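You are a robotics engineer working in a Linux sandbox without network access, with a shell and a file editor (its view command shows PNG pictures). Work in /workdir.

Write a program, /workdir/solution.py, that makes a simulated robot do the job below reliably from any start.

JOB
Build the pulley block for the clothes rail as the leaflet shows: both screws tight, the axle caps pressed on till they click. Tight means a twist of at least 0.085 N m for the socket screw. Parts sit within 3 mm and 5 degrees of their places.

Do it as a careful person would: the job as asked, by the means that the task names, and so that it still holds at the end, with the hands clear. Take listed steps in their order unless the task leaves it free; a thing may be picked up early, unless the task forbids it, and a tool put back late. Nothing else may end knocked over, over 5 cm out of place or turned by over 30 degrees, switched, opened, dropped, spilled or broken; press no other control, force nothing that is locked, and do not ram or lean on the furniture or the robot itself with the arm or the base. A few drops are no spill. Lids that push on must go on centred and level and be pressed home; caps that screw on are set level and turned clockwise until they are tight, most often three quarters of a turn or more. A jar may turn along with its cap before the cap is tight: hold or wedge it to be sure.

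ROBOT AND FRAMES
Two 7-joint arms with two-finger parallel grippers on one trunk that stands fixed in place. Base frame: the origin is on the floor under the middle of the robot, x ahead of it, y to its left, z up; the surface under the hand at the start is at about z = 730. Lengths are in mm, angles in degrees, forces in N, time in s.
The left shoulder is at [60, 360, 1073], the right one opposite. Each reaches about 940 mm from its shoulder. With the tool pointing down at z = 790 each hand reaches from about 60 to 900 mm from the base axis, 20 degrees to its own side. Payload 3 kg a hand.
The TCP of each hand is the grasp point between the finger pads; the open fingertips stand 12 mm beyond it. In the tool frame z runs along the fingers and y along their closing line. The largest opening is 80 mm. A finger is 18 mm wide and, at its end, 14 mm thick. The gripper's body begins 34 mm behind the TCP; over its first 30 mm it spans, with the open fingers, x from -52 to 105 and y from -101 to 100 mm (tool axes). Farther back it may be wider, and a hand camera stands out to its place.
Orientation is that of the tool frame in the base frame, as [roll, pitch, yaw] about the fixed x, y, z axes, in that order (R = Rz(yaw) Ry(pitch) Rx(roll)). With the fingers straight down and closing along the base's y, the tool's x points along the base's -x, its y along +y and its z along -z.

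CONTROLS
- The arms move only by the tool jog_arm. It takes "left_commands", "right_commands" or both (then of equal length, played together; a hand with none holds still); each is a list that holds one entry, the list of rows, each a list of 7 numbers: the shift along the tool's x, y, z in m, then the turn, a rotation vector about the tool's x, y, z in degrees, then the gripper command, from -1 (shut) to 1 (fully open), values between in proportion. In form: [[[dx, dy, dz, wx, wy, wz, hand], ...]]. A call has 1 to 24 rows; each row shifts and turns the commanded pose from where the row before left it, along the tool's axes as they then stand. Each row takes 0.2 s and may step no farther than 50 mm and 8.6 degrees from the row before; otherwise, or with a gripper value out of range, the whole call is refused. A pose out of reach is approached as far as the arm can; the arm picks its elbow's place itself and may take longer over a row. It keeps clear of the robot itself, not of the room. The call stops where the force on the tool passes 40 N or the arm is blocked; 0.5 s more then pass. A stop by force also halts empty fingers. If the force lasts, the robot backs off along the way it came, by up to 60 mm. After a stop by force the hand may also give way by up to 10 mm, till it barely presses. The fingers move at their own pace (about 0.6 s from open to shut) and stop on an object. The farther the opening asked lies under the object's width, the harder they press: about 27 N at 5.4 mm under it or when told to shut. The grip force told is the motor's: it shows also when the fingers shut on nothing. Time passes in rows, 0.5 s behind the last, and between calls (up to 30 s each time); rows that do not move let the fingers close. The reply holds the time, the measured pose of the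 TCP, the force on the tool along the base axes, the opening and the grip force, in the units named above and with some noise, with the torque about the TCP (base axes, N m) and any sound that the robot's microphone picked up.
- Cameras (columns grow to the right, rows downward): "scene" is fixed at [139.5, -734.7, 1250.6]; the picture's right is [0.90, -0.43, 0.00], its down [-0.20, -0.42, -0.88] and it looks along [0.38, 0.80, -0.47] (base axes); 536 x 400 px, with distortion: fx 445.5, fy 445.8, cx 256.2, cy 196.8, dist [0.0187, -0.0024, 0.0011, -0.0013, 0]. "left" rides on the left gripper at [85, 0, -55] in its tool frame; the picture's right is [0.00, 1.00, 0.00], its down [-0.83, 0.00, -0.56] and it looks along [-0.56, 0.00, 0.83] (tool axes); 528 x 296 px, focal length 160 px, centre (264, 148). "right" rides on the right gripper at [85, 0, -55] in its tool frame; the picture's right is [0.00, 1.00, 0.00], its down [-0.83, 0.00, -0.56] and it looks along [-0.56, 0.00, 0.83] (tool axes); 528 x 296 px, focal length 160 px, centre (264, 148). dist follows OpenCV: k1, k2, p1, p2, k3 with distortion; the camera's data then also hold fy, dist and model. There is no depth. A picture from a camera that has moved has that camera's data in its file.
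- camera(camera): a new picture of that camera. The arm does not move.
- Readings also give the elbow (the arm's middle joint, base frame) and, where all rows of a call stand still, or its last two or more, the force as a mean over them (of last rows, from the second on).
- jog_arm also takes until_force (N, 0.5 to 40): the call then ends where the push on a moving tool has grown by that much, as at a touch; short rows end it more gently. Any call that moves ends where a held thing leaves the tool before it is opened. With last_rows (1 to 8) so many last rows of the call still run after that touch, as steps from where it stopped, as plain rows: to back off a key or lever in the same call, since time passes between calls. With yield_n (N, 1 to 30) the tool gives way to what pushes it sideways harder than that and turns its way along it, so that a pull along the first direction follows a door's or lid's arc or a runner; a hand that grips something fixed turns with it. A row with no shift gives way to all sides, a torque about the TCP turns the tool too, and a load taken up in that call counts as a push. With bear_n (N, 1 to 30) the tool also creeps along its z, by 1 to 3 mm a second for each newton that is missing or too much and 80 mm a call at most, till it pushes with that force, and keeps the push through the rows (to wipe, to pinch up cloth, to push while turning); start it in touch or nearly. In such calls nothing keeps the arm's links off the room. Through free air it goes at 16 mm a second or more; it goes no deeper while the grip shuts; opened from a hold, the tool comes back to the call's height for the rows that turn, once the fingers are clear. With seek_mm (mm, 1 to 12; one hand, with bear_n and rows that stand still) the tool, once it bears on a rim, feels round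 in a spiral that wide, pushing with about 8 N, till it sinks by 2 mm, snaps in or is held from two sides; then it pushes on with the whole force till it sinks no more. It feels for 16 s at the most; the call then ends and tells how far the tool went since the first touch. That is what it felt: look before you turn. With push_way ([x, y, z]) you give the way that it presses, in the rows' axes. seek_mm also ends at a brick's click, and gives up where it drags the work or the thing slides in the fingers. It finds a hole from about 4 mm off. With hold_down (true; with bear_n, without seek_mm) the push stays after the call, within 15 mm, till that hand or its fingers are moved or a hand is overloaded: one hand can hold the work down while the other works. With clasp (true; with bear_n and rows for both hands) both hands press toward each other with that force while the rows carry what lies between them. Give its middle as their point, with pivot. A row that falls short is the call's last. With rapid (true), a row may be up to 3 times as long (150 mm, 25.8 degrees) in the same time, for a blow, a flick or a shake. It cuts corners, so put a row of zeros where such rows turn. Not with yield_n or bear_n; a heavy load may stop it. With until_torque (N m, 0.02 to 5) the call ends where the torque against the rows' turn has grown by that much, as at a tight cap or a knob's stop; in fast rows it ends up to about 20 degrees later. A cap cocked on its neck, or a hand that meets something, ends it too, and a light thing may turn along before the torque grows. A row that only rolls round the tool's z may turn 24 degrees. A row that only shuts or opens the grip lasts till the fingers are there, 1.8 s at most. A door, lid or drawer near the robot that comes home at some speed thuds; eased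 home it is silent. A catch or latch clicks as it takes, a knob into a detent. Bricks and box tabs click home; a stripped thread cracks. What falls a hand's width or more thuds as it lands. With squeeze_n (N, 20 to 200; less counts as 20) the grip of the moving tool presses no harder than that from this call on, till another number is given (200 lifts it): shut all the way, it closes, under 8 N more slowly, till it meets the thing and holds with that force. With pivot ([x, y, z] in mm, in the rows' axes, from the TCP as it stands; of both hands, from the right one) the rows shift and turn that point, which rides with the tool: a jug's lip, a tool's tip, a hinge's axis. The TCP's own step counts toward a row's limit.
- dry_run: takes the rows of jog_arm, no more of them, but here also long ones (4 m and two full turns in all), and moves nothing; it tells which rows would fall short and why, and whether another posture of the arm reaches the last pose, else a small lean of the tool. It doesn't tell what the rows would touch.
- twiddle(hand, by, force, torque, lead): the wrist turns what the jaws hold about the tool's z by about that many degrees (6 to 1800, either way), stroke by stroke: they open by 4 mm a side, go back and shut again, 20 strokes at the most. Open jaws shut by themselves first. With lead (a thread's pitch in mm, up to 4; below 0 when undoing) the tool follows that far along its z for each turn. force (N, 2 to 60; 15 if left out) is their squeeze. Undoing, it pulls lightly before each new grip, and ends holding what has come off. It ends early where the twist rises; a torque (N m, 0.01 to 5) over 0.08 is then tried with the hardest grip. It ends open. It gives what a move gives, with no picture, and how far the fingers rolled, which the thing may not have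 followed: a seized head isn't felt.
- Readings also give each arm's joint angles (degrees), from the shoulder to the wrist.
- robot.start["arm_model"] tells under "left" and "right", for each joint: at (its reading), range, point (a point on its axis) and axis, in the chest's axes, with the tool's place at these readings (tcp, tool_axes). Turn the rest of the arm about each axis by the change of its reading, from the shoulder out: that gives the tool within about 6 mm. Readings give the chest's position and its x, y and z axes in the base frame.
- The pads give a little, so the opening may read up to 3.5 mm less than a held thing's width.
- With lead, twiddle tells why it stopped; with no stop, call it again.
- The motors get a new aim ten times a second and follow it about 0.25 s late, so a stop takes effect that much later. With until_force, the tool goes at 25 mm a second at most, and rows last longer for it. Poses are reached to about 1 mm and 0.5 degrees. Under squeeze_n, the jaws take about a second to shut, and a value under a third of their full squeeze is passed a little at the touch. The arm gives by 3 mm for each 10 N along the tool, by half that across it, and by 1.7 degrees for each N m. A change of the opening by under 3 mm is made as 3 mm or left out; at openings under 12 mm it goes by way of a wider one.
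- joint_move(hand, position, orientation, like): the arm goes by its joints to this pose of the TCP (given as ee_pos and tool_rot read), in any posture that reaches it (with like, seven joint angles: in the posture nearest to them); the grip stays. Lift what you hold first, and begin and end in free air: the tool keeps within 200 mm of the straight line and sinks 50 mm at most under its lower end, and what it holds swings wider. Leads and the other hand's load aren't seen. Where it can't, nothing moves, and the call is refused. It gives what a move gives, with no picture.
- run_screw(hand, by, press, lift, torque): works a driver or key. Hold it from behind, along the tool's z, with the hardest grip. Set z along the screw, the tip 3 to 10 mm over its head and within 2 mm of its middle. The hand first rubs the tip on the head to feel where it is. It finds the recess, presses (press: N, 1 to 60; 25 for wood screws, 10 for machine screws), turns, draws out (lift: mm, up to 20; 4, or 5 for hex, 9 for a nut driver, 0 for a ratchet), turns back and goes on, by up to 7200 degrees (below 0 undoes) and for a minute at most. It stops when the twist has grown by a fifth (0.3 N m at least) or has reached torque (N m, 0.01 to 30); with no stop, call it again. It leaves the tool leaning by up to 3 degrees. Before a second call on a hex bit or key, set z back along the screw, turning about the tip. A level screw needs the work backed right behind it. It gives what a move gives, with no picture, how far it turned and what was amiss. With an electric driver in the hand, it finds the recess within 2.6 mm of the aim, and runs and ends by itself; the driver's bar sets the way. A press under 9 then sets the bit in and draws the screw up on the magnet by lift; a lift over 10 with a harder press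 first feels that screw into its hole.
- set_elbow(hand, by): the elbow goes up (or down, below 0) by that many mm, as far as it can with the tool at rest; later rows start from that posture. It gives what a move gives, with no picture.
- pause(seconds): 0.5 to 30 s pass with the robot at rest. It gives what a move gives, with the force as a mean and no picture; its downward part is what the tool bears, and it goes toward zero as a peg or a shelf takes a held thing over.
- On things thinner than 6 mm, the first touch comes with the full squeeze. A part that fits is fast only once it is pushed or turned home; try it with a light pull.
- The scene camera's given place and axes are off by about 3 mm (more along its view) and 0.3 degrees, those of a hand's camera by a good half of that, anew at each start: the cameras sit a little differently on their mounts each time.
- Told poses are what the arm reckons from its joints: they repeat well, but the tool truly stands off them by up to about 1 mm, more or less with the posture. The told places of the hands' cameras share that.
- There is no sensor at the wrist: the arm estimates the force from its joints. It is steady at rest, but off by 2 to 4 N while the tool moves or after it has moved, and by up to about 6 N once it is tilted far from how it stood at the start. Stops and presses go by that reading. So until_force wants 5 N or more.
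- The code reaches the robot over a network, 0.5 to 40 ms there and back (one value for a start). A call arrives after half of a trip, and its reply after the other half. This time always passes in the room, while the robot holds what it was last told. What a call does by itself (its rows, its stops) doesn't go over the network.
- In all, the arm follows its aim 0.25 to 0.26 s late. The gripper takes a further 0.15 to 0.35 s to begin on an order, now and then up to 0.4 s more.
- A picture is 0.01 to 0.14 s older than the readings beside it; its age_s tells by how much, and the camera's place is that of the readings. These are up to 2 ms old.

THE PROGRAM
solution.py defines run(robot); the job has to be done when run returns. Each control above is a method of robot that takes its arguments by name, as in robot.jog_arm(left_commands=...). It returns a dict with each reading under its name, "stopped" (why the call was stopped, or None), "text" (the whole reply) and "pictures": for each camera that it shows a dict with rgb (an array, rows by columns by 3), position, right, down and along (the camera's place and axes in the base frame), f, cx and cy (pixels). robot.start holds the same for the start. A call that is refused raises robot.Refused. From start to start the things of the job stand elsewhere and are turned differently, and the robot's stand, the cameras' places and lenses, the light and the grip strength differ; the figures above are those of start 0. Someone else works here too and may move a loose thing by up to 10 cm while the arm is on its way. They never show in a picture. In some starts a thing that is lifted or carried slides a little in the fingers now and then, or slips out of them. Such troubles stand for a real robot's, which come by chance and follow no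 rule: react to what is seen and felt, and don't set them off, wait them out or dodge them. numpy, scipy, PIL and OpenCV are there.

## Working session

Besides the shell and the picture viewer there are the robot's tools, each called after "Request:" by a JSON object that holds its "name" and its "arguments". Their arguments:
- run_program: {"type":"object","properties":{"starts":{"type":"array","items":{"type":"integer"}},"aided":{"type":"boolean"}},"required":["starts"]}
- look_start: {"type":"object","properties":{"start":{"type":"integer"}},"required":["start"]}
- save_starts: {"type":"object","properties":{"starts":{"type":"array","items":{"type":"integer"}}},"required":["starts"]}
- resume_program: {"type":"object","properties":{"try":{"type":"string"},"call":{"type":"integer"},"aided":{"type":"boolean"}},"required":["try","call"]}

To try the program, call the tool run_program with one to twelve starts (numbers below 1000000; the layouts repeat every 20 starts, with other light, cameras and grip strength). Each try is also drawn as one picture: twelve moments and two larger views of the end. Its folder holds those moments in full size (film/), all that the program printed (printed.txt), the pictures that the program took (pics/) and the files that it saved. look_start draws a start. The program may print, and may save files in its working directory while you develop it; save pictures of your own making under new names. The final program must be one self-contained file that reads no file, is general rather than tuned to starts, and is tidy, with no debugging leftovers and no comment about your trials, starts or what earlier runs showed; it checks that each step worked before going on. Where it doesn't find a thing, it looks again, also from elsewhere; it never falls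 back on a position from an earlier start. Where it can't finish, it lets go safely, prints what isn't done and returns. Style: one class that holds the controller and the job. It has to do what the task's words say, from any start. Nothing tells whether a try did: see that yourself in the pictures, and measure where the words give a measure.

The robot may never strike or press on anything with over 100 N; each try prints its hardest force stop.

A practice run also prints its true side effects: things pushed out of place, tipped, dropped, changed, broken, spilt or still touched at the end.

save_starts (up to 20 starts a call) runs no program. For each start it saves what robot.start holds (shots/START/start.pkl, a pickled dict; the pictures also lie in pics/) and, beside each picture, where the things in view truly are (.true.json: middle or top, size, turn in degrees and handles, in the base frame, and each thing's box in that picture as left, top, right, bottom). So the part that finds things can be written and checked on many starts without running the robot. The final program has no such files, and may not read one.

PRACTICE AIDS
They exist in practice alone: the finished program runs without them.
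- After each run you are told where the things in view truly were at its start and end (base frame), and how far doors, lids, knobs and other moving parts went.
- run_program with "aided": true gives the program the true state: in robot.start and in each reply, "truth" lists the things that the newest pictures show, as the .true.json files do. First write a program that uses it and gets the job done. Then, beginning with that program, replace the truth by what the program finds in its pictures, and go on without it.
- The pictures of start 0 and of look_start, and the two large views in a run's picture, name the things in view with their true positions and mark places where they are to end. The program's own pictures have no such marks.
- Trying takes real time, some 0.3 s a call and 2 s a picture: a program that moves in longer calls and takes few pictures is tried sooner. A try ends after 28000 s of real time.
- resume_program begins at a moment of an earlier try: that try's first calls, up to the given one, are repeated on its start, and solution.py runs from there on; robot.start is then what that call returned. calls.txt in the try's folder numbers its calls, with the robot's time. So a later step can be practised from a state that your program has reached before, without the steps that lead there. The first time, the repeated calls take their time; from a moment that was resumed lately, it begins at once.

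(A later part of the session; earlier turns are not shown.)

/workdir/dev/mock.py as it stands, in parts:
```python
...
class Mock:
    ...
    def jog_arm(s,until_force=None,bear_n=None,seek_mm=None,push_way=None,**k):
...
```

Request:
{"name": "resume_program", "arguments": {"try": "021_start142", "call": 166}}

```text
start 142: the program ran to its end; ended at 248 s after 5 calls; force stops 0; side effects: none; picture: runs/022_start142/film.png
truly, at the start (base frame, mm): upper cheek middle [573.0, -49.0, 758.0], turned -90.0 degrees; axle middle [395.0, 115.0, 769.0], turned -90.0 degrees; flanged bush middle [274.0, 46.0, 751.0], turned -74.0 degrees; large sheave middle [568.0, 109.0, 749.0], turned 171.0 degrees; axle middle [450.0, 115.0, 769.0], turned -90.0 degrees; flanged bush middle [417.0, 182.0, 751.0], turned 142.0 degrees; small sheave middle [610.0, 182.0, 749.0], turned 125.0 degrees; hanging eye middle [298.0, -100.0, 753.0], turned 65.0 degrees; spacer middle [307.0, -291.0, 753.0], turned 124.0 degrees; axle cap middle [379.0, -403.0, 736.0], turned 23.0 degrees; socket screw middle [445.0, -215.0, 769.0], turned -90.0 degrees; axle cap middle [444.0, -391.0, 736.0], turned -114.0 degrees; socket screw middle [495.0, -215.0, 769.0], turned -90.0 degrees; hex screwdriver middle [540.0, -305.0, 815.0], turned -90.0 degrees; pulley leaflet middle [780.0, -155.0, 863.0], turned -86.0 degrees; lower cheek middle [475.0, -49.0, 748.0], turned -90.0 degrees
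truly, at the end (base frame, mm): upper cheek middle [573.0, -49.0, 758.0], turned -90.0 degrees; axle middle [395.0, 115.0, 769.0], turned 42.0 degrees; flanged bush middle [274.0, 46.0, 751.0], turned -74.0 degrees; large sheave middle [568.0, 109.0, 749.0], turned 171.0 degrees; axle middle [475.0, -26.0, 769.0], turned -89.0 degrees; flanged bush middle [417.0, 182.0, 751.0], turned 142.0 degrees; small sheave middle [610.0, 182.0, 749.0], turned 125.0 degrees; hanging eye middle [298.0, -100.0, 753.0], turned 65.0 degrees; spacer middle [307.0, -291.0, 753.0], turned 124.0 degrees; axle cap middle [379.0, -403.0, 736.0], turned 23.0 degrees; socket screw middle [445.0, -215.0, 769.0], turned -90.0 degrees; axle cap middle [444.0, -391.0, 736.0], turned -114.0 degrees; socket screw middle [495.0, -215.0, 769.0], turned -90.0 degrees; pulley board middle [445.0, -50.0, 760.0], turned -90.0 degrees; lower cheek middle [475.0, -49.0, 748.0], turned -90.0 degrees; hex screwdriver middle [540.0, -305.0, 815.0], turned -90.0 degrees
start [393.5, 114.7, 812.5] [-180.0, 0.5, 105.3] [54.1, 31.9, -23.8, 119.7, -156.1, -32.6, 118.4] [223.1, 192.1, 1301.1] STOP None | ["left joints allow a turn about the tool's z of: [330.0, 0.0]"]
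x [378.6, 170.8, 814.5] [-179.6, -0.3, 105.3] [54.4, 27.9, -30.6, 129.1, -151.4, -30.0, 106.7] [217.0, 212.9, 1319.1] STOP None | ["left joints allow a turn about the tool's z of: [320.0, -20.0]"]
left hand would fall short: row 2, 3, 4 (row 2: joint 5, 6, 7 at its end (1 is at the shoulder); short by 22.0 mm and 1.0 degrees; another posture of the arm reaches the last pose)
up [379.4, 172.4, 852.8] [180.0, 0.1, 104.9] [50.5, 21.3, -24.4, 128.8, -163.8, -32.6, 118.6] [203.9, 238.9, 1339.9] STOP None | ['left hand out of reach, approached as far as the arm can: row 2 (row 2: joint 5, 6, 7 at its end (1 is at the shoulder); short by 22.0 mm and 1.0 degrees)', "left joints allow a turn about the tool's z of: [320.0, 0.0]"]
elbow [379.3, 171.9, 852.7] [180.0, 0.1, 104.9] [50.5, 21.3, -24.4, 128.8, -163.8, -32.7, 118.7] [203.9, 238.9, 1339.9] STOP None | ['left hand out of reach, approached as far as the arm can: row 1']
up [378.1, 172.0, 856.3] [180.0, 0.1, 104.9] [50.9, 20.7, -24.7, 129.0, -164.1, -33.0, 119.1] [201.1, 241.0, 1341.9] STOP None | ['left hand out of reach, approached as far as the arm can: row 1 (row 1: joint 5, 6, 7 at its end (1 is at the shoulder); short by 26.0 mm and 0.0 degrees)', "left joints allow a turn about the tool's z of: [320.0, 0.0]"]
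{'at': [20.49, 6.68, 5.22, 109.31, -0.68, 64.03, 25.93], 'range': [[-164.0, 164.0], [-99.0, 99.0], [-164.0, 164.0], [6.0, 174.0], [-164.0, 164.0], [-33.0, 179.0], [-209.0, 119.0]], 'point': [[60.0, 360.0, 0.0], [60.0, 360.0, 0.0], [94.4, 347.1, 313.9], [168.3, 311.5, 304.3], [511.5, 145.4, 210.3], [
```

```bash
cd /workdir; cat > solution.py <<'E'
import numpy as np
def run(robot):
    s = robot.start
    h = 'left'
    def show(t, r):
        print(t, r['clock'], r[h + '_ee_pos'], r[h + '_tool_rot'], r[h + '_joint angles'], 'STOP', r['stopped'], '|',
              [l[:250] for l in r['text'].split('\n') if not l.startswith((h + '_', 'right_', 'left_', 'chest', 'clock', 'truth'))])
    rows = [[0, 0, -0.03, 0, 0, 0, -0.5]] * 4
    show('up', robot.jog_arm(**{h + '_commands': [rows]}))
    show('jm', robot.joint_move(hand=h, position=[450, 200, 1050], orientation=[180, 0, 180], like=s['arm_model'][h]['at']))
    show('down', robot.jog_arm(**{h + '_commands': [[[0, 0, 0.03, 0, 0, 0, -0.5]] * 2]}))
    h = 'right'
    show('jm', robot.joint_move(hand=h, position=[236, -135, 790], orientation=[180, 0, -60], like=s['arm_model'][h]['at']))
    show('up', robot.jog_arm(**{h + '_commands': [rows]}))
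    show('jm', robot.joint_move(hand=h, position=[450, -200, 1050], orientation=[180, 0, 180], like=s['arm_model'][h]['at']))
E
```

```text
(no output)
```

Request:
{"name": "resume_program", "arguments": {"try": "021_start142", "call": 166}}

```text
start 142: the program ran to its end; ended at 257 s after 6 calls; force stops 0; side effects: none; picture: runs/023_start142/film.png
truly, at the start (base frame, mm): upper cheek middle [573.0, -49.0, 758.0], turned -90.0 degrees; axle middle [395.0, 115.0, 769.0], turned -90.0 degrees; flanged bush middle [274.0, 46.0, 751.0], turned -74.0 degrees; large sheave middle [568.0, 109.0, 749.0], turned 171.0 degrees; axle middle [450.0, 115.0, 769.0], turned -90.0 degrees; flanged bush middle [417.0, 182.0, 751.0], turned 142.0 degrees; small sheave middle [610.0, 182.0, 749.0], turned 125.0 degrees; hanging eye middle [298.0, -100.0, 753.0], turned 65.0 degrees; spacer middle [307.0, -291.0, 753.0], turned 124.0 degrees; axle cap middle [379.0, -403.0, 736.0], turned 23.0 degrees; socket screw middle [445.0, -215.0, 769.0], turned -90.0 degrees; axle cap middle [444.0, -391.0, 736.0], turned -114.0 degrees; socket screw middle [495.0, -215.0, 769.0], turned -90.0 degrees; hex screwdriver middle [540.0, -305.0, 815.0], turned -90.0 degrees; pulley leaflet middle [780.0, -155.0, 863.0], turned -86.0 degrees; lower cheek middle [475.0, -49.0, 748.0], turned -90.0 degrees
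truly, at the end (base frame, mm): upper cheek middle [573.0, -49.0, 758.0], turned -90.0 degrees; axle middle [395.0, 115.0, 769.0], turned 42.0 degrees; flanged bush middle [274.0, 46.0, 751.0], turned -74.0 degrees; large sheave middle [568.0, 109.0, 749.0], turned 171.0 degrees; axle middle [475.0, -26.0, 769.0], turned -89.0 degrees; flanged bush middle [417.0, 182.0, 751.0], turned 142.0 degrees; small sheave middle [610.0, 182.0, 749.0], turned 125.0 degrees; hanging eye middle [298.0, -100.0, 753.0], turned 65.0 degrees; spacer middle [307.0, -291.0, 753.0], turned 124.0 degrees; axle cap middle [379.0, -403.0, 736.0], turned 23.0 degrees; socket screw middle [445.0, -215.0, 769.0], turned -90.0 degrees; axle cap middle [444.0, -391.0, 736.0], turned -114.0 degrees; socket screw middle [495.0, -215.0, 769.0], turned -90.0 degrees; hex screwdriver middle [540.0, -305.0, 815.0], turned -90.0 degrees; lower cheek middle [475.0, -49.0, 748.0], turned -90.0 degrees; pulley board middle [445.0, -50.0, 760.0], turned -90.0 degrees
up 245.2 [393.6, 114.7, 812.3] [-180.0, 0.4, 105.3] [54.1, 32.0, -23.8, 119.7, -156.1, -32.6, 118.5] STOP None | ['left hand out of reach, approached as far as the arm can: row 1 (row 1: joint 6, 7 at its end (1 is at the shoulder); short by 32.0 mm and 1.0 degrees)', "left joints allow a turn about the tool's z of: [330.0, 0.0]"]
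jm 249.8 [449.7, 199.6, 1049.8] [179.8, 0.3, -179.9] [2.6, -21.7, 19.0, 143.7, 8.0, 57.0, 16.2] STOP None | []
down 250.7 [449.6, 199.8, 990.4] [-179.8, -0.1, -179.9] [2.5, -16.1, 19.9, 148.2, 7.7, 47.2, 16.5] STOP None | ["left joints allow a turn about the tool's z of: [240.0, -140.0]"]
jm 253.4 [235.9, -135.4, 790.0] [-180.0, 0.0, -60.0] [22.5, 6.7, 17.1, 171.5, -42.3, 2.9, -38.3] STOP None | []
up 254.9 [236.0, -134.7, 801.2] [-179.9, -0.1, -59.8] [3.6, 3.1, 39.7, 173.6, -28.3, 4.5, -48.6] STOP None | ['right hand out of reach, approached as far as the arm can: row 1 (row 1: joint 4 at its end (1 is at the shoulder); short by 19.0 mm and 0.0 degrees)', "right joints allow a turn about the tool's z of: [170.0, 0.0]"]
jm 257.2 [450.0, -199.9, 1050.0] [-180.0, 0.0, 179.7] [4.8, -21.3, 16.8, 143.4, 7.2, 57.2, 16.8] STOP None | []
```

```bash
cd /workdir; ls dev; wc -l dev/p*.py
```

```text
base0.py
base1.py
build.py
cal.pkl
collect.py
core.py
devlog.py
dr.sh
ed.py
hand_ov.py
held.py
ins.py
ld.py
lg.sh
mock.py
mont.py
p1.py
p1_old.py
p1_v1.py
p1_v2.py
p1_v3.py
p2.py
p2_v1.py
p2_v2.py
p2_v3.py
p_bench.py
p_hand.py
p_shapes.py
rp.py
shapes.py
shapes_old.py
smoke.py
t1.py
t_bench.py
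t_bench2.py
t_cal.py
t_cal2.py
t_col.py
t_col2.py
t_det.py
t_drv.py
t_drv2.py
t_drv3.py
t_empty.py
t_held.py
t_held2.py
t_held3.py
t_held4.py
t_lie.py
t_news.py
t_parts.py
t_plan.py
t_sight.py
t_sup.py
t_tip.py
t_trace.py
tv.py
vt.py
x_drill.py
x_inhand.py
x_rods.py
x_screw.py
x_state.py
   444 dev/p1.py
   314 dev/p1_old.py
   360 dev/p1_v1.py
   392 dev/p1_v2.py
   409 dev/p1_v3.py
   691 dev/p2.py
   562 dev/p2_v1.py
   627 dev/p2_v2.py
   675 dev/p2_v3.py
    36 dev/p_bench.py
    69 dev/p_hand.py
    71 dev/p_shapes.py
  4650 total
```

```bash
cd /workdir/dev; sed -n 1,360p p2.py
```

```text
class PulleyBuilder:
    """Finds the parts with the hand cameras and puts the pulley block together, one hand at a time.

    A thing is a record of its body, its place (None while it is held or missing), the point where it was last
    known to be, its home in a rack and its goal in the block. A RuntimeError is a snag: the step is tried again.
    """

    ATTEMPTS = 10
    REACH = 780
    SURVEY = [(-130, 170, 950), (70, 200, 950), (-40, 340, 960)]
    WIDER_SURVEY = [(-130, 40, 900), (-130, 400, 920), (40, 60, 920), (130, 420, 940)]

    def __init__(self, robot):
        self.robot = robot
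        self.reading = robot.start
        self.hand = 'left'
        self.aim = {hand: self.tool(hand) for hand in SIDES}
        self.opening = {hand: 80 for hand in SIDES}
        self.mount = {hand: np.eye(4) for hand in SIDES}
        self.board_colour = {}
        self.frames = {}
        self.first_views = {}
        self.ground = np.full((1100, 1400), TABLE, np.float32)
        self.things = []
        self.guesses = []
        self.held = None
        self.snapped = False
        self.chance = np.random.default_rng(0)

    # The job

    def build(self):
        steps = [('find the bench and the parts', self.prepare)]
        steps += [(f'fit the {body.name}', self.fit, body, seat) for body, seat in STACK]
        steps += [('fit the upper cheek', self.cover)]
        for seat in SCREW_SEATS:
            steps += [('insert a screw', self.fit, SCREW, seat), ('run a screw in', self.run_in, seat)]
        steps += [('tighten a screw', self.tighten, seat) for seat in SCREW_SEATS]
        steps += [('put the screwdriver back', self.return_driver)]
        for seat in CAP_SEATS:
            steps += [('set an axle cap on', self.fit, CAP, seat), ('press an axle cap home', self.press, seat)]
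        while steps and self.persist(*steps[0]):
            steps.pop(0)
        self.persist('put down what the hand holds', self.let_go)
        self.persist('take the hands away', self.park)
        print('Not done: ' + '; '.join(step[0] for step in steps) if steps else 'The pulley block is built.')

    def persist(self, title, step, *arguments):
        """Try a step until it works; tells whether it did."""
        for self.attempt in range(self.ATTEMPTS):
            try:
                step(*arguments)
                return True
            except (RuntimeError, self.robot.Refused) as snag:
                print(f'Trying to {title}: {snag}')
        return False

    def prepare(self):
        self.use('right')
        self.find_bench()
        self.calibrate()
        self.use('left')
        self.calibrate()
        self.ground[:] = TABLE
        self.furnish(self.frames['left'])
        self.spot_loose_parts(self.first_views['right'] + self.first_views['left'])

    def fit(self, body, seat):
        """Bring a part of this kind to its seat in the block."""
        self.let_go()
        spare = [thing for thing in self.things if thing.body is body and thing.goal in (None, seat)]
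        thing = min(spare, key=lambda thing: (thing.goal is None, np.linalg.norm(thing.near - self.tool()[:3, 3])))
        thing.goal = seat
        if body.colour == 'steel' and not thing.overview:
            thing.overview = self.overlook(thing)
        if self.fetch(thing, seat):
            self.insert(self.held.target)
            self.check_seated(thing, seat)

    def cover(self):
        """Put the upper cheek on; after a snag, first make sure of the two parts that it rests on."""
        self.let_go()
        cheek = self.thing(UPPER_CHEEK)
        if self.attempt and cheek.place is not None and np.linalg.norm((cheek.near - self.frame()[:3, 3])[:2]) > 80:
            for body, seat in STACK[-2:]:
                self.fit(body, seat)
        self.fit(UPPER_CHEEK, COVER_SEAT)

    def fetch(self, thing, seat):
        """Take a thing so that it can go into a seat, first righting it where needed. False if it sits there already."""
        for _ in range(5):
            views = self.find(thing)
            if thing.seat == seat == thing.goal:
                return False
            if lean_of(thing.place) < 5 and self.take(thing, self.ways_into(thing, seat, 0 if thing.body.stands else 2.5), views):
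                return True
            if thing.level and not thing.body.stands and self.take(thing, self.ways_into(thing, thing.home, 8), views):
                self.insert(self.held.target)
            elif self.take(thing, self.ways_aside(thing), views):
                self.set_down(self.held.target)
            else:
                self.drag(thing)
        raise RuntimeError(f'the {thing.body.name} does not come to stand upright')

    def check_seated(self, thing, seat):
        place = self.frame() @ pose(seat)
        self.travel(raised(self.tool(), 25))
        fit = confirm([self.picture()], thing.body, place, self.terrain(thing))
        if fit.share < thing.body.clear or np.linalg.norm(fit.place[:3, 3] - place[:3, 3]) > thing.body.play:
            self.find(thing)
            if thing.seat != seat:
                raise RuntimeError(f'the {thing.body.name} is not in its seat')
        thing.place, thing.seat = place, seat

    def run_in(self, seat):
        """Turn a screw in with the fingertips, in strokes of two thirds of a turn, and feel that its head is down."""
        head = carry(self.frame(), [*seat[:2], TIGHT_HEAD])
        start = tool_pose(head + [0, 0, 8], easy_yaw(self.hand, head) + 120)
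        self.travel(start, 20)
        self.descend(start)
        turn = np.array([0, 0, 24 / 360, 0, 0, 24])
        stroke = [[0] * 7] + [[*turn, 0]] * 10 + [[0] * 6 + [20]] + [[*-turn, 20]] * 10
        for _ in range(10):
            if self.jog(stroke):
                raise RuntimeError('the hand was stopped in a stroke')
        self.move(raised(start, 11))
        self.set_fingers(0)
        self.move(start, stride=2, until_force=6)
        if self.tool()[2, 3] > head[2] + FINGERTIP + 1.5:
            raise RuntimeError('the head is not down yet')

    def tighten(self, seat):
        """Set the driver into a screw and turn till the twist is well over what is asked."""
        driver = self.thing(DRIVER)
        if not self.held:
            self.fetch(driver, driver.home)
        head = carry(self.frame(), [*seat[:2], TIGHT_HEAD])
        heading = (tool_pose(head, easy_yaw(self.hand, head) + 70) @ self.held.hold)[:2, 0]
        target = pose(head - DRIVER_TIP, np.degrees(np.arctan2(*heading[::-1])))
        on_cheek = nudged(target, [*self.frame()[:2, 0] * 14, -6, 0, 0, 0])
        self.travel(on_cheek @ np.linalg.inv(self.held.hold))
        self.note_slide(self.lower(on_cheek, 6, stride=1.2))
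        target = self.sight(target, 20, slack=0.6 if self.attempt else 1.4)
        hold = self.held.hold
        start, stroke = nudged(target, hop(self.attempt)) @ np.linalg.inv(hold), hold @ pose(yaw=-12) @ np.linalg.inv(hold)
        self.move(raised(start, 8))
        self.move(raised(start @ stroke, 8), rest=3)
        idle, width, twists = self.read('moment')[2], self.read('width'), [0]
        self.settle(start @ stroke)
        self.move(raised(start @ stroke, -5), stride=1, until_force=6)
        for count in range(16):
            self.move(self.tool() @ stroke, rest=3, bear_n=8)
            twists.append(self.read('moment')[2] - idle)
            depth = head[2] - carry(self.tool() @ hold, DRIVER_TIP)[2]
            if depth > 1.5 and (np.mean(twists[-2:]) > 0.28 or self.read('width') > width + 0.7):
                self.move(self.tool() @ hold @ pose(yaw=6) @ np.linalg.inv(hold), rest=1)
                return
            if depth > 5.5 or (count > 6 and depth < 1.5):
                raise RuntimeError('the driver missed the socket')
        raise RuntimeError('the screw is not tight yet')

    def return_driver(self):
        driver = self.thing(DRIVER)
        driver.goal = driver.home
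        if self.held or self.fetch(driver, driver.home):
            self.insert(self.held.origin)
            self.check_seated(driver, driver.home)

    def press(self, seat):
        """Press a cap home with the shut fingers, slowly, till it clicks."""
        top = carry(self.frame(), seat) + [0, 0, 6.5]
        touch = tool_pose(top + [0, 0, FINGERTIP], tool_angles(self.hand, self.tool())[0])
        self.travel(touch, 0)
        self.settle(touch)
        self.move(raised(touch, 2), stride=3, until_force=6)
        self.move(raised(touch, -12), stride=0.7, until_force=32 if self.attempt else 26)
        if not self.snapped and (self.attempt == 0 or self.tool()[2, 3] > touch[2, 3] - 0.5):
            raise RuntimeError('the cap did not click')
        self.snapped = False

    def let_go(self):
        """Put what the hand holds on a free spot, or back where it stood."""
        if self.held:
            if self.held.thing.home is not None and lean_of(self.held.origin) < 5 and self.attempt < 3:
                self.insert(self.held.origin)
            else:
                self.set_down(self.ways_down(self.held)[0].target)

    # Handling

    def take(self, thing, ways, views):
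        """Grip a thing in the first of some ways that the arm can go; tells whether there was one."""
        way = next((way for way in ways[:12] if self.can_go([way.tool, way.target @ np.linalg.inv(way.hold)])), None)
        if way is None:
            return False
        body, terrain = thing.body, self.terrain(thing)
        self.travel(way.tool, way.opening)
        view = self.picture()
        last = confirm([view], body, thing.place, terrain)
        if last.share < min(0.3, 0.6 * thing.share) or np.linalg.norm(last.place[:3, 3] - thing.place[:3, 3]) > body.play + 1:
            raise RuntimeError(f'the {body.name} is no longer where it was')
        if thing.seat and not body.stands:
            shift = carry(self.frame(), thing.seat) - thing.place[:3, 3]
        else:
            shift = (confirm(views + [view], body, thing.place, terrain, span=1).place - thing.place)[:3, 3] * [1, 1, 0]
        tool = nudged(way.tool, [*shift, 0, 0, 0])
        self.descend(tool)
        self.set_fingers(0)
        width = self.read('width')
        if width < 3 or (lean_of(thing.place) < 5 and way.width == body.width and not -4 < width - body.width < 1.5):
            self.set_fingers(way.opening)
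            raise RuntimeError(f'the fingers closed to {width:.0f} mm on the {body.name}')
        miss = np.linalg.inv(self.tool()) @ tool
        hold = pose(miss[:3, 3] * [1, 0, 1], pitch=np.degrees(miss[0, 2])) @ way.hold
        self.held = Record(thing=thing, hold=hold, width=width, opening=way.opening, target=way.target, origin=tool @ way.hold)
        thing.place = thing.seat = None
        return True

    def sight(self, target, height=0, slack=np.inf):
        """Look at the held thing above a target: corrects its hold, and gives the target as the cheek under it lies."""
        held, host = self.held, self.thing(UPPER_CHEEK if self.thing(UPPER_CHEEK).seat == COVER_SEAT else LOWER_CHEEK)
        self.travel(raised(target, height) @ np.linalg.inv(held.hold))
        view, place = self.picture(), self.frame() @ pose(host.seat)
        in_profile = abs(held.hold[2, 2]) > 0.7
        if in_profile and held.thing.body.tip:
            held.hold = fit_tip(view, held.thing.body, self.tool(), held.hold, slack)
        elif in_profile:
            held.hold = fit_held(view, held.thing.body, self.tool(), held.hold)
        if held.thing.body is UPPER_CHEEK or np.linalg.norm((target - place)[:2, 3]) > 80:
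            return target
        hide_body(view.clear, view, held.thing.body, self.tool() @ held.hold, 1)
        fit = settle_on_edges([view], host.body, place, [1, 1, 0, 0, 0, 1.5], self.terrain(host))
        return fit.place @ np.linalg.inv(place) @ target if fit.share > 0.3 else target

    def insert(self, target):
        """Put the held thing into a seat and let go of it."""
        body = self.held.thing.body
        if not (self.push_in(self.sight(target)) if body.stands else self.feed(target)):
            raise RuntimeError(f'the {body.name} does not go into its seat')
        self.release()

    def push_in(self, target):
        """Push the held thing down, feeling for the way in where it lands on a rim; tells whether it went in."""
        if self.lower(target, 6) < 1.8 or self.lower(target, 9) < 1.8:
            return True
        self.jog([[0] * 7] * 3, bear_n=10, seek_mm=3, push_way=(-self.tool()[2, :3]).tolist())
        return self.lower(nudged(target, offset(target, self.tool() @ self.held.hold) * [1, 1, 0, 0, 0, 0]), 9) < 1.8

    def feed(self, target):
        """Peck a rod gently into its hole, as a steady push would tilt it in the fingers; tells whether it went in."""
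        depth = -clearance(self.terrain(), self.held.thing.body.rims, target)
        entered = max(depth - 6, depth / 3)
        for count, slack in (4, np.inf), (9, 1.4), (20, 1.4):
            mouth = self.sight(target, depth + 20, slack)
            self.move(raised(mouth, depth + 9) @ np.linalg.inv(self.held.hold))
            place, gap = self.peck(mouth, count, entered)
            if gap < entered:
                return gap < depth / 3 or self.peck(place, 12, depth / 3)[1] < depth / 3
            self.note_slide(gap - depth)
        return False

    def peck(self, target, count, enough):
        """Try the held rod at and round a pose till it sinks to some height above it; gives the last pose and the least height."""
        axes, gaps = pose(yaw=tool_angles(self.hand, self.tool())[0]), []
        for index in range(count):
            self.move(raised(self.tool(), 2.5 * (index > 0)))
            place = nudged(target, [*carry(axes, hop(index)[:3] * [1.3, 0.8, 0]), 0, 0, 0])
            gaps.append(self.lower(place, 5 + self.attempt % 3, stride=1))
            if gaps[-1] < enough:
                break
        return place, min(gaps)

    def note_slide(self, gap):
        """Correct the hold of a rod that stands on something while it should still be a gap above it."""
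        if gap > 1.5:
            self.held.hold = np.linalg.inv(self.tool()) @ raised(self.tool() @ self.held.hold, -gap - 0.5)

    def lower(self, target, force, stride=3):
        """Let the held thing down toward a pose till it meets something; gives the height that is left."""
        tool = target @ np.linalg.inv(self.held.hold)
        self.settle(tool)
        self.move(raised(tool, -2), stride=stride, until_force=force)
        return self.tool()[2, 3] - tool[2, 3]

    def drag(self, thing):
        """Draw a thing that the fingers cannot get round toward open ground, with the fingertips pressed on it."""
        start, step = self.way_to_drag(thing)
        self.travel(start, 0)
        self.settle(start)
        self.move(raised(start, -3), stride=1.5, until_force=6)
        if abs(self.tool()[2, 3] - start[2, 3]) > 2.5:
            raise RuntimeError(f'the fingertips missed the {thing.body.name}')
        start = raised(self.tool(), -1.5)
        self.jog(self.rows_through([start, nudged(start, step)], 3), until_force=15)
        thing.near = thing.near + 0.8 * (self.tool() - start)[:3, 3]

    def set_down(self, target):
        tool = target @ np.linalg.inv(self.held.hold)
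        self.travel(tool)
        self.move(tool, stride=3, until_force=6)
        self.release()

    def release(self):
        held, self.held = self.held, None
        held.thing.place = self.tool() @ held.hold
        held.thing.near = carry(held.thing.place, held.thing.body.middle)
        self.set_fingers(min(80, held.width + 10))

    def descend(self, tool):
        self.settle(tool)
        for force in 7, 11:
            self.move(tool, stride=4, until_force=force)
            if self.tool()[2, 3] < tool[2, 3] + 1.5:
                return
        raise RuntimeError('the hand met something on its way down')

    # Planning

    def strain(self, tool):
        """How awkward a pose is for the arm; infinite where it is out of range."""
        yaw, pitch, roll = tool_angles(self.hand, tool)
        turn = abs(yaw - easy_yaw(self.hand, tool[:3, 3]))
        if turn > 145 or abs(roll) > 20 or not -40 < pitch < 72 or reach_to(self.hand, tool[:3, 3]) > self.REACH:
            return np.inf
        return 0.03 * turn + 0.2 * max(0, turn - 110) + 0.5 * abs(pitch) + abs(roll) + self.attempt * 3 * self.chance.random()

    def surroundings(self, thing, place):
        """What stands round a thing at a place, widened by the room that the hand needs and that it likes."""
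        terrain = self.terrain(thing)
        cover = np.zeros_like(terrain)
        stamp(cover, thing.body, place)
        terrain[cover > 0] = TABLE
        return widened(terrain, 3), widened(terrain, 9)

    def grips(self, thing):
        """The ways to grip a thing where it lies, the best first."""
        body, found = thing.body, []
        near, roomy = self.surroundings(thing, thing.place)
        upright = lean_of(thing.place) < 45
        ends = [thing.place] + [thing.place @ pose(pitch=180)] * (body.two_ended and not upright)
        top = body.solids[:, 6].max()
        heights = [body.grip] if upright else [0] if body.stands else [0, 19]
        spare = 2.5 + 0.8 * (top - body.grip) * upright
        spins = body.spins if upright or not body.round else range(0, 360, 15)
        for place, height, spin, tilt in itertools.product(ends, heights, spins, range(-180, 180, 5)):
            tool = place @ tool_pose((0, 0, height), spin, tilt)
            if tool[2, 2] > -0.5 or self.strain(tool) == np.inf:
                continue
            slant = np.clip(tool_angles(self.hand, tool)[1] / 20, -1, 1)
            across = carry(np.linalg.inv(tool) @ place, body.rims)[:, 1]
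            tool = tool @ pose((4.5 * slant, (across.min() + across.max()) / 2, -5 - 2.5 * abs(slant)))
            width = body.width if body.round else round(np.ptp(across))
            opening = min(80, np.ptp(across) + 14)
            points = hand_points(width, opening)
            rise = max(0, 1 - clearance(near, points, tool))
            tool = raised(tool, rise)
            hold = np.linalg.inv(tool) @ place
            if rise <= spare and distance(body, carry(np.linalg.inv(hold), GRIPPER)).min() > 1:
                cost = self.strain(tool) + 3 * rise + 20 * (clearance(roomy, points, tool) < 0)
                found.append(Record(cost=cost, thing=thing, tool=tool, hold=hold, width=width, opening=opening))
```

```bash
cd /workdir/dev; sed -n 360,700p p2.py
```

```text
                found.append(Record(cost=cost, thing=thing, tool=tool, hold=hold, width=width, opening=opening))
        return sorted(found, key=lambda grip: grip.cost)

    def ways_into(self, thing, seat, slack):
        """The ways to bring a thing straight into a seat, or to within a slack above it, the best first."""
        near, roomy = self.surroundings(thing, self.frame() @ pose(seat))
        ways = []
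        for grip in self.grips(thing)[:40 if lean_of(thing.place) < 5 else None]:
            points = hand_points(grip.width, grip.width + 10)
            for turn in thing.body.turns:
                target = self.frame() @ pose(seat, turn)
                tool = target @ np.linalg.inv(grip.hold)
                cost = self.strain(tool)
                rise = np.inf if cost == np.inf else max(0, 0.5 - clearance(near, points, tool))
                if rise <= slack:
                    swing = abs(tool_angles(self.hand, tool)[0] - tool_angles(self.hand, grip.tool)[0])
                    cost += grip.cost + 0.03 * swing + rise + 20 * (clearance(roomy, points, raised(tool, rise)) < 0)
                    ways.append(Record(**{**vars(grip), 'cost': cost, 'target': raised(target, rise)}))
        return sorted(ways, key=lambda way: way.cost)

    def ways_aside(self, thing):
        """The ways to move a thing to a free spot and to turn it toward how it should stand, the best first."""
        grips = self.grips(thing)
        wanted = 0 if thing.body.stands else 88
        grips.sort(key=lambda grip: 0.2 * grip.cost + min(abs(lean_of(tool_pose((0, 0, 0), 0, pitch) @ grip.hold) - wanted)
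                                                          for pitch in range(-30, 51, 5)))
        return sorted((way for grip in grips[:6] for way in self.ways_down(grip)[:3]), key=lambda way: way.cost)

    def ways_down(self, grip):
        """The ways to set a thing down on a free spot of the board in a given grip, the best first."""
        body, terrain, ways = grip.thing.body, self.terrain(grip.thing), []
        room = room_on(terrain == BOARD)
        spots = carry(self.frame(), grid(280, 20))
        spots = spots[[max(reach_to(hand, spot) for hand in SIDES) < self.REACH and spot[0] > 330 for spot in spots]]
        costs = np.linalg.norm(spots - grip.thing.near, axis=1) - 20 * np.minimum(heights_at(room, spots), body.radius + 45)
        spot, near = spots[np.argmin(costs)], widened(terrain, 6)
        points = hand_points(grip.width, grip.width + 10)
        for turn, pitch in itertools.product(range(-135, 136, 15), range(-35, 56, 5)):
            tool = tool_pose(spot, easy_yaw(self.hand, spot) + turn, pitch)
            tool[:2, 3] += spot[:2] - carry(tool @ grip.hold, body.middle)[:2]
            tool = raised(tool, -clearance(terrain, body.rims, tool @ grip.hold))
            drop = max(0, 0.5 - clearance(near, points, tool))
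            target = raised(tool, drop) @ grip.hold
            cost = abs(lean_of(target) - (0 if body.stands else 88)) + 1.5 * drop + 0.05 * abs(abs(turn) - 90) + 0.1 * self.strain(tool)
            ways.append(Record(**{**vars(grip), 'cost': cost + 0.2 * getattr(grip, 'cost', 0), 'target': target}))
        return sorted(ways, key=lambda way: way.cost)

    def way_to_drag(self, thing):
        """A pose of the shut fingers on a thing's top and the step that brings the thing into the most room."""
        body, terrain = thing.body, self.terrain(thing)
        rims, near, points = carry(thing.place, body.rims), widened(terrain, 2), hand_points(0, 0)
        top = rims[rims[:, 2] > rims[:, 2].max() - 1].mean(0)
        room = room_on(np.maximum(terrain, BOARD) == BOARD)
        steps = [np.r_[carry(pose(yaw=yaw), (length, 0, 0)), 0, 0, 0] for yaw in range(0, 360, 15) for length in (25, 45)]
        steps.sort(key=lambda step: -np.minimum(heights_at(room, rims + step[:3]), 40).mean())
        sunk, parts = min(0, clearance(terrain, body.rims, thing.place)), np.linspace(0, 1, 6)
        yaws = easy_yaw(self.hand, top) + np.arange(-135, 136, 15)
        for step in steps:
            if all(clearance(terrain, body.rims, nudged(thing.place, step * part)) > sunk - 1.5 for part in parts[2:]):
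                for x, y, yaw in itertools.product((0, 7, -7), (0, 11, -11), sorted(yaws, key=lambda yaw: abs(yaw - yaws[9]))):
                    start = tool_pose(top, yaw) @ pose((x, y, -FINGERTIP))
                    if all(clearance(near, points, nudged(start, step * part)) > 1.5 for part in parts):
                        return start, step
        raise RuntimeError(f'the hand finds no room at the {body.name}')

    # Seeing

    def frame(self):
        return self.frames[self.hand]

    def thing(self, body):
        return next(thing for thing in self.things if thing.body is body)

    def terrain(self, without=None):
        terrain = self.ground.copy()
        for thing in self.things:
            if thing is not without and thing.place is not None:
                stamp(terrain, thing.body, thing.place)
        return terrain

    def picture(self):
        shot = self.robot.camera(camera=self.hand)['pictures'][self.hand]
        return hand_view(shot, self.tool(), self.read('width'), self.mount[self.hand], self.board_colour.get(self.hand))

    def find_bench(self):
        for point in (500, -40, 1030), (600, -200, 1060), (600, 60, 1060), (380, -100, 1000):
            self.travel(tool_pose(point))
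            frame = match_bench(self.picture())
            if frame is not None:
                self.frames = {hand: frame for hand in SIDES}
                self.furnish(frame)
                return
        raise RuntimeError('the two cheeks are not to be seen')

    def furnish(self, frame):
        """Enter the fixtures and all the things that the job begins with."""
        stamp(self.ground, FIXTURES, frame)
        self.things = [Record(body=body, home=home, goal=None, seat=home, place=frame @ pose(home), near=carry(frame, home), overview=None)
                       for body, home in CHEEKS + RACKED]
        self.things += [Record(body=body, home=None, goal=None, seat=None, place=None, near=carry(frame, (-100, 0, BOARD)), overview=None)
                        for body in LOOSE]

    def survey(self, stations):
        views = []
        for x, y, z in stations:
            self.travel(tool_pose(carry(self.frame(), (x, y * SIDES[self.hand], z))))
            views.append(self.picture())
        return views

    def overlook(self, thing):
        """Pictures from four sides of the ground between a rod's home and its goal, by which to tell later where it fell."""
        self.use('left' if thing.home[1] > 0 else 'right')
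        middle, views = carry(self.frame(), np.add(thing.home, thing.goal) / 2), []
        for turn in np.array([120, 40, -40, -120]) * SIDES[self.hand]:
            self.travel(tool_pose([*middle[:2], 875], easy_yaw(self.hand, middle) + turn) @ pose((30, 0, 0)), 24)
            views.append(self.picture())
            hide_body(views[-1].clear, views[-1], thing.body, self.frame() @ pose(thing.home), 2)
        return views

    def search(self, wider):
        """Pictures of the table by both hands: the first ones anew, with stress on what has changed, or from wider round."""
        views = []
        for hand in sorted(SIDES, key=lambda hand: hand != self.hand):
            self.use(hand)
            if wider:
                views += self.survey(self.WIDER_SURVEY)
                continue
            for earlier in self.first_views[hand]:
                self.travel(earlier.tool)
                views.append(self.picture())
                favour_news(views[-1], earlier)
        return views

    def calibrate(self):
        """Learn how the camera sits on the hand and where this arm finds the bench; keeps the pictures of the table."""
        side, frame = SIDES[self.hand], self.frame()
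        views = self.survey(self.SURVEY[::-1])
        for yaw, x in (70 * side, 49), (0, 85), (-90 * side, 49):
            self.travel(tool_pose(carry(frame, (x, 0, 830)), yaw))
            views.append(self.picture())
        self.mount[self.hand], frame = fit_mount(views, frame)
        board = carry(frame, grid(280, 10) * [0.5, 1, 1] + [0, 0, BOARD])
        self.board_colour[self.hand] = colour_of(views[:3], board)
        for view in views:
            view.camera = view.told @ self.mount[self.hand]
            view.colours = colour_maps(view, self.board_colour[self.hand])
        if edge_support(views[3:], UPPER_CHEEK, frame @ pose(CHEEKS[1][1]))[0] < 0.2:
            raise RuntimeError('the pictures of the cheeks do not agree')
        self.frames[self.hand], self.first_views[self.hand] = frame, views[:3]

    def candidates(self, views, thing, count, least):
        """Fits of a thing to what the pictures show on the table beside the other things, the best first."""
        body, terrain, fits = thing.body, self.terrain(thing), []
        known = [other for other in self.things if other is not thing and other.place is not None]
        xs, ys = np.meshgrid(np.arange(-228, 260, 3.0), np.arange(-540, 541, 3.0), indexing='ij')
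        area = carry(self.frame(), np.stack([xs, ys, 0 * xs], -1))
        area[..., 2] = cv2.erode(heights_at(terrain, area), np.ones((13, 13))) + 8
        for peak in colour_peaks(views, body, area, known, count):
            fit = recognise(best_views(views, peak)[:2], body, peak, terrain, 8)
            if fit.share > least and all(np.linalg.norm(fit.middle - other.near) > 12 for other in known):
                fits.append(fit)
        fits.sort(key=lambda fit: -fit.merit)
        return [fit for index, fit in enumerate(fits) if all(np.linalg.norm(fit.middle - other.middle) > 12 for other in fits[:index])]

    def spot_loose_parts(self, views):
        for body in {body.name: body for body in LOOSE}.values():
            alike = [thing for thing in self.things if thing.body is body]
            for thing, fit in zip(alike, self.candidates(views, alike[0], len(alike) + 3, 0.35)):
                thing.place, thing.near = fit.place, fit.middle

    def find(self, thing):
        """Look closely at a thing where it was last; failing that, search the table for it. Gives the close pictures."""
        thing.seat = None
        fits = [self.inspect(thing, thing.near)]
        if thing.overview and not (fits[0].certain and fits[0].seat):
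            fits.append(self.inspect(thing, *trace_rod(self.overlook(thing), thing.overview, thing.near, self.terrain(thing), self.chance)))
        for scope, tries, least in ('near', 1, 0.3), ('table', 4, 0.15), ('wider', 4, 0.15):
            if not fits[-1].certain:
                views = fits[0].views if scope == 'near' else self.search(scope == 'wider')
                for lead in self.candidates(views, thing, 6, least)[:tries]:
                    if not fits[-1].certain:
                        fits.append(self.inspect(thing, lead.middle))
        fit = fits[-1]
        if not fit.certain:
            fit = max(fits, key=lambda fit: fit.share - 0.1 * sum(np.linalg.norm(fit.middle - guess) < 15 for guess in self.guesses))
            fit = self.inspect(thing, fit.middle)
            self.guesses.append(fit.middle)
        if fit.share < 0.25:
            raise RuntimeError(f'the {thing.body.name} is not to be found')
        thing.place, thing.near, thing.seat, thing.level, thing.share = fit.place, fit.middle, fit.seat, fit.level, fit.share
        return fit.views

    def inspect(self, thing, point, axis=None):
        """Look at a point from two sides; gives the best fit of a thing there, with the pictures."""
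        body, goal = thing.body, carry(self.frame(), thing.goal or thing.home)
        self.use(min(SIDES, key=lambda hand: reach_to(hand, point) - 40 * (hand == self.hand)
                     + 1000 * (reach_to(hand, goal) > self.REACH - 10) + 2000 * (reach_to(hand, point) > self.REACH - 10)))
        views, terrain, fits = self.look_round(thing, point), self.terrain(thing), []
        for seat, play in (thing.goal, body.play), (thing.home, max(body.play, 3.5)):
            if seat and np.linalg.norm((carry(self.frame(), seat) - point)[:2]) < 30:
                fits.append(confirm(views, body, self.frame() @ pose(seat), terrain))
                if np.linalg.norm(fits[-1].place[:3, 3] - carry(self.frame(), seat)) < play:
                    fits[-1].seat = seat
                    fits[-1].merit += 1
        if not any(fit.seat and fit.share > body.clear + 0.08 for fit in fits):
            fits.append(recognise(views, body, point, terrain, 10 if axis is None else 4, axis))
        fit = max(fits, key=lambda fit: fit.merit)
        fit.views, fit.certain = views, fit.share > (body.clear if fit.seat else 0.42) and fit.merit > 1.4 or axis is not None and fit.share > 0.33
        return fit

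    def look_round(self, thing, point):
        terrain, stations, views = self.terrain(thing), [], []
        roomy, points = self.airway(), hand_points(0, self.opening[self.hand])
        for yaw in easy_yaw(self.hand, point) + np.arange(-135, 136, 15):
            tool = tool_pose(point + [0, 0, 30 + min(thing.body.radius, 60)], yaw) @ pose((-35, 0, 0))
            tool = raised(tool, max(0, -clearance(roomy, points, tool)))
            ray = np.linspace(point, carry(tool, CAMERA_IN_HAND), 60)[8:]
            hidden = (heights_at(terrain, ray) > ray[:, 2] + 5).any()
            stations.append((yaw, tool, tool[2, 3] + 200 * hidden + self.strain(tool)))
        now = tool_angles(self.hand, self.tool())[0]
        pairs = [pair for pair in itertools.permutations(stations, 2) if 70 < abs(pair[0][0] - pair[1][0]) < 95]
        for _, tool, _ in min(pairs, key=lambda pair: pair[0][2] + pair[1][2] + 0.05 * abs(pair[0][0] - now)):
            self.travel(tool)
            views.append(self.picture())
        return views

    # Moving

    def read(self, name, hand=None):
        return self.reading[f'{hand or self.hand}_{name}']

    def tool(self, hand=None):
        return pose(self.read('ee_pos', hand), *self.read('tool_rot', hand)[::-1])

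    def use(self, hand):
        if hand != self.hand:
            self.park()
            self.hand = hand

    def park(self):
        self.travel(tool_pose((330, 450 * SIDES[self.hand], 1000)))

    def airway(self):
        """The heights over which the hand and its load travel."""
        return np.maximum(widened(self.terrain(), 12), BOARD + 22) + 10

    def course(self, start, end, spacing):
        """Poses on the straight way between two poses, spacing mm or a quarter as many degrees apart."""
        ends = np.array([[*tool[:3, 3], *tool_angles(self.hand, tool)] for tool in (start, end)])
        change = ends[1] - ends[0]
        count = int(max(np.linalg.norm(change[:3]), 4.1 * np.linalg.norm(change[3:])) / spacing) + 1
        return [tool_pose(values[:3], *values[3:]) for values in np.linspace(*ends, count + 1)]

    def travel(self, target, opening=None):
        """Go to a pose, or to the lowest clear point above it, passing just over what stands in the way."""
        opening = self.opening[self.hand] if opening is None else opening
        airway, points = self.airway(), hand_points(0, max(opening, self.read('width')))
        if self.held:
            points = np.vstack([points, carry(self.held.hold, self.held.thing.body.rims)])
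        path = [raised(tool, max(0, -clearance(airway, points, tool))) for tool in self.course(self.tool(), target, 12 if self.held else 16)]
        target = path[-1]
        heights = maximum_filter1d([tool[2, 3] for tool in path], 5)
        heights = np.minimum(np.maximum.accumulate(heights), np.maximum.accumulate(heights[::-1])[::-1])
        path = [raised(tool, height - tool[2, 3]) for tool, height in zip(path, heights)]
        for _ in range(2):
            if self.tool()[2, 3] < heights[0] - 4:
                self.move(path[0])
        self.opening[self.hand] = opening
        stopped = self.jog(self.rows_through(path[2:-1:2] + [path[-1], target], 45) + [[0] * 6 + [opening]])
        if stopped or np.linalg.norm(self.tool()[:3, 3] - target[:3, 3]) > 15:
            raise RuntimeError(f'the {self.hand} hand did not get through')

    def settle(self, tool):
        """Bring the hand exactly above a pose."""
        for _ in range(2):
            above = raised(tool, self.aim[self.hand][2, 3] - tool[2, 3])
            if np.linalg.norm(offset(self.aim[self.hand], above)) > 0.5:
                self.move(above)

    def move(self, target, stride=30, rest=0, **options):
        return self.jog(self.rows_through([target], stride) + [[0] * 6 + [self.opening[self.hand]]] * rest, **options)

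    def set_fingers(self, opening):
        self.opening[self.hand] = opening
        self.jog([[0] * 6 + [opening]] * 2)

    def rows_through(self, path, stride, swing=8):
        """Rows of a shift (mm), a turn (degrees) and an opening (mm) that lead from here through some poses."""
        rows = []
        for start, end in zip([self.aim[self.hand]] + path, path):
            step = np.linalg.inv(start) @ end
            turn = Rotation.from_matrix(step[:3, :3]).as_rotvec(degrees=True)
            count = int(max(np.linalg.norm(step[:3, 3]) / stride, np.linalg.norm(turn) / swing)) + 1
            for index in range(count):
                shift = Rotation.from_rotvec(-turn * index / count, degrees=True).apply(step[:3, 3])
                rows.append([*shift / count, *turn / count, self.opening[self.hand]])
        return rows

    def commands(self, rows):
        scaled = np.array(rows) / [1000, 1000, 1000, 1, 1, 1, 40] - [0, 0, 0, 0, 0, 0, 1]
        return {f'{self.hand}_commands': [scaled.tolist()]}

    def can_go(self, poses):
        path = [tool for start, end in zip([self.tool()] + poses, poses) for tool in self.course(start, end, 300)[1:]]
        return 'every row is in reach' in self.robot.dry_run(**self.commands(self.rows_through(path, 1000, 180)))['text']

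    def follow_aim(self, rows, exact):
        """Keep track of the commanded pose. The arm scatters about it, so a reading only draws it part of the way."""
        aim = self.aim[self.hand]
        for row in rows:
            aim = aim @ nudged(np.eye(4), row[:6])
        miss = offset(aim, self.tool())
        self.aim[self.hand] = nudged(aim, miss * (0.3 if exact and np.linalg.norm(miss) < 1.8 else 1))

    def jog(self, rows, **options):
        """Play rows; tells whether something stopped them."""
        for first in range(0, len(rows), 24):
            self.reading = self.robot.jog_arm(**self.commands(rows[first:first + 24]), **options)
            self.follow_aim(rows[first:first + 24], exact=not self.reading['stopped'] and 'bear_n' not in options)
            self.snapped |= 'heard' in self.reading['text'] and 'snap' in self.reading['text']
            if self.held and self.read('width') < 3:
                held, self.held = self.held, None
                held.thing.near = carry(self.tool() @ held.hold, held.thing.body.middle)
                held.thing.near[2] = heights_at(self.terrain(), held.thing.near) + 8
                raise RuntimeError(f'the {held.thing.body.name} slipped from the fingers')
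            if self.reading['stopped']:
                return True
        return False


def run(robot):
    PulleyBuilder(robot).build()
```

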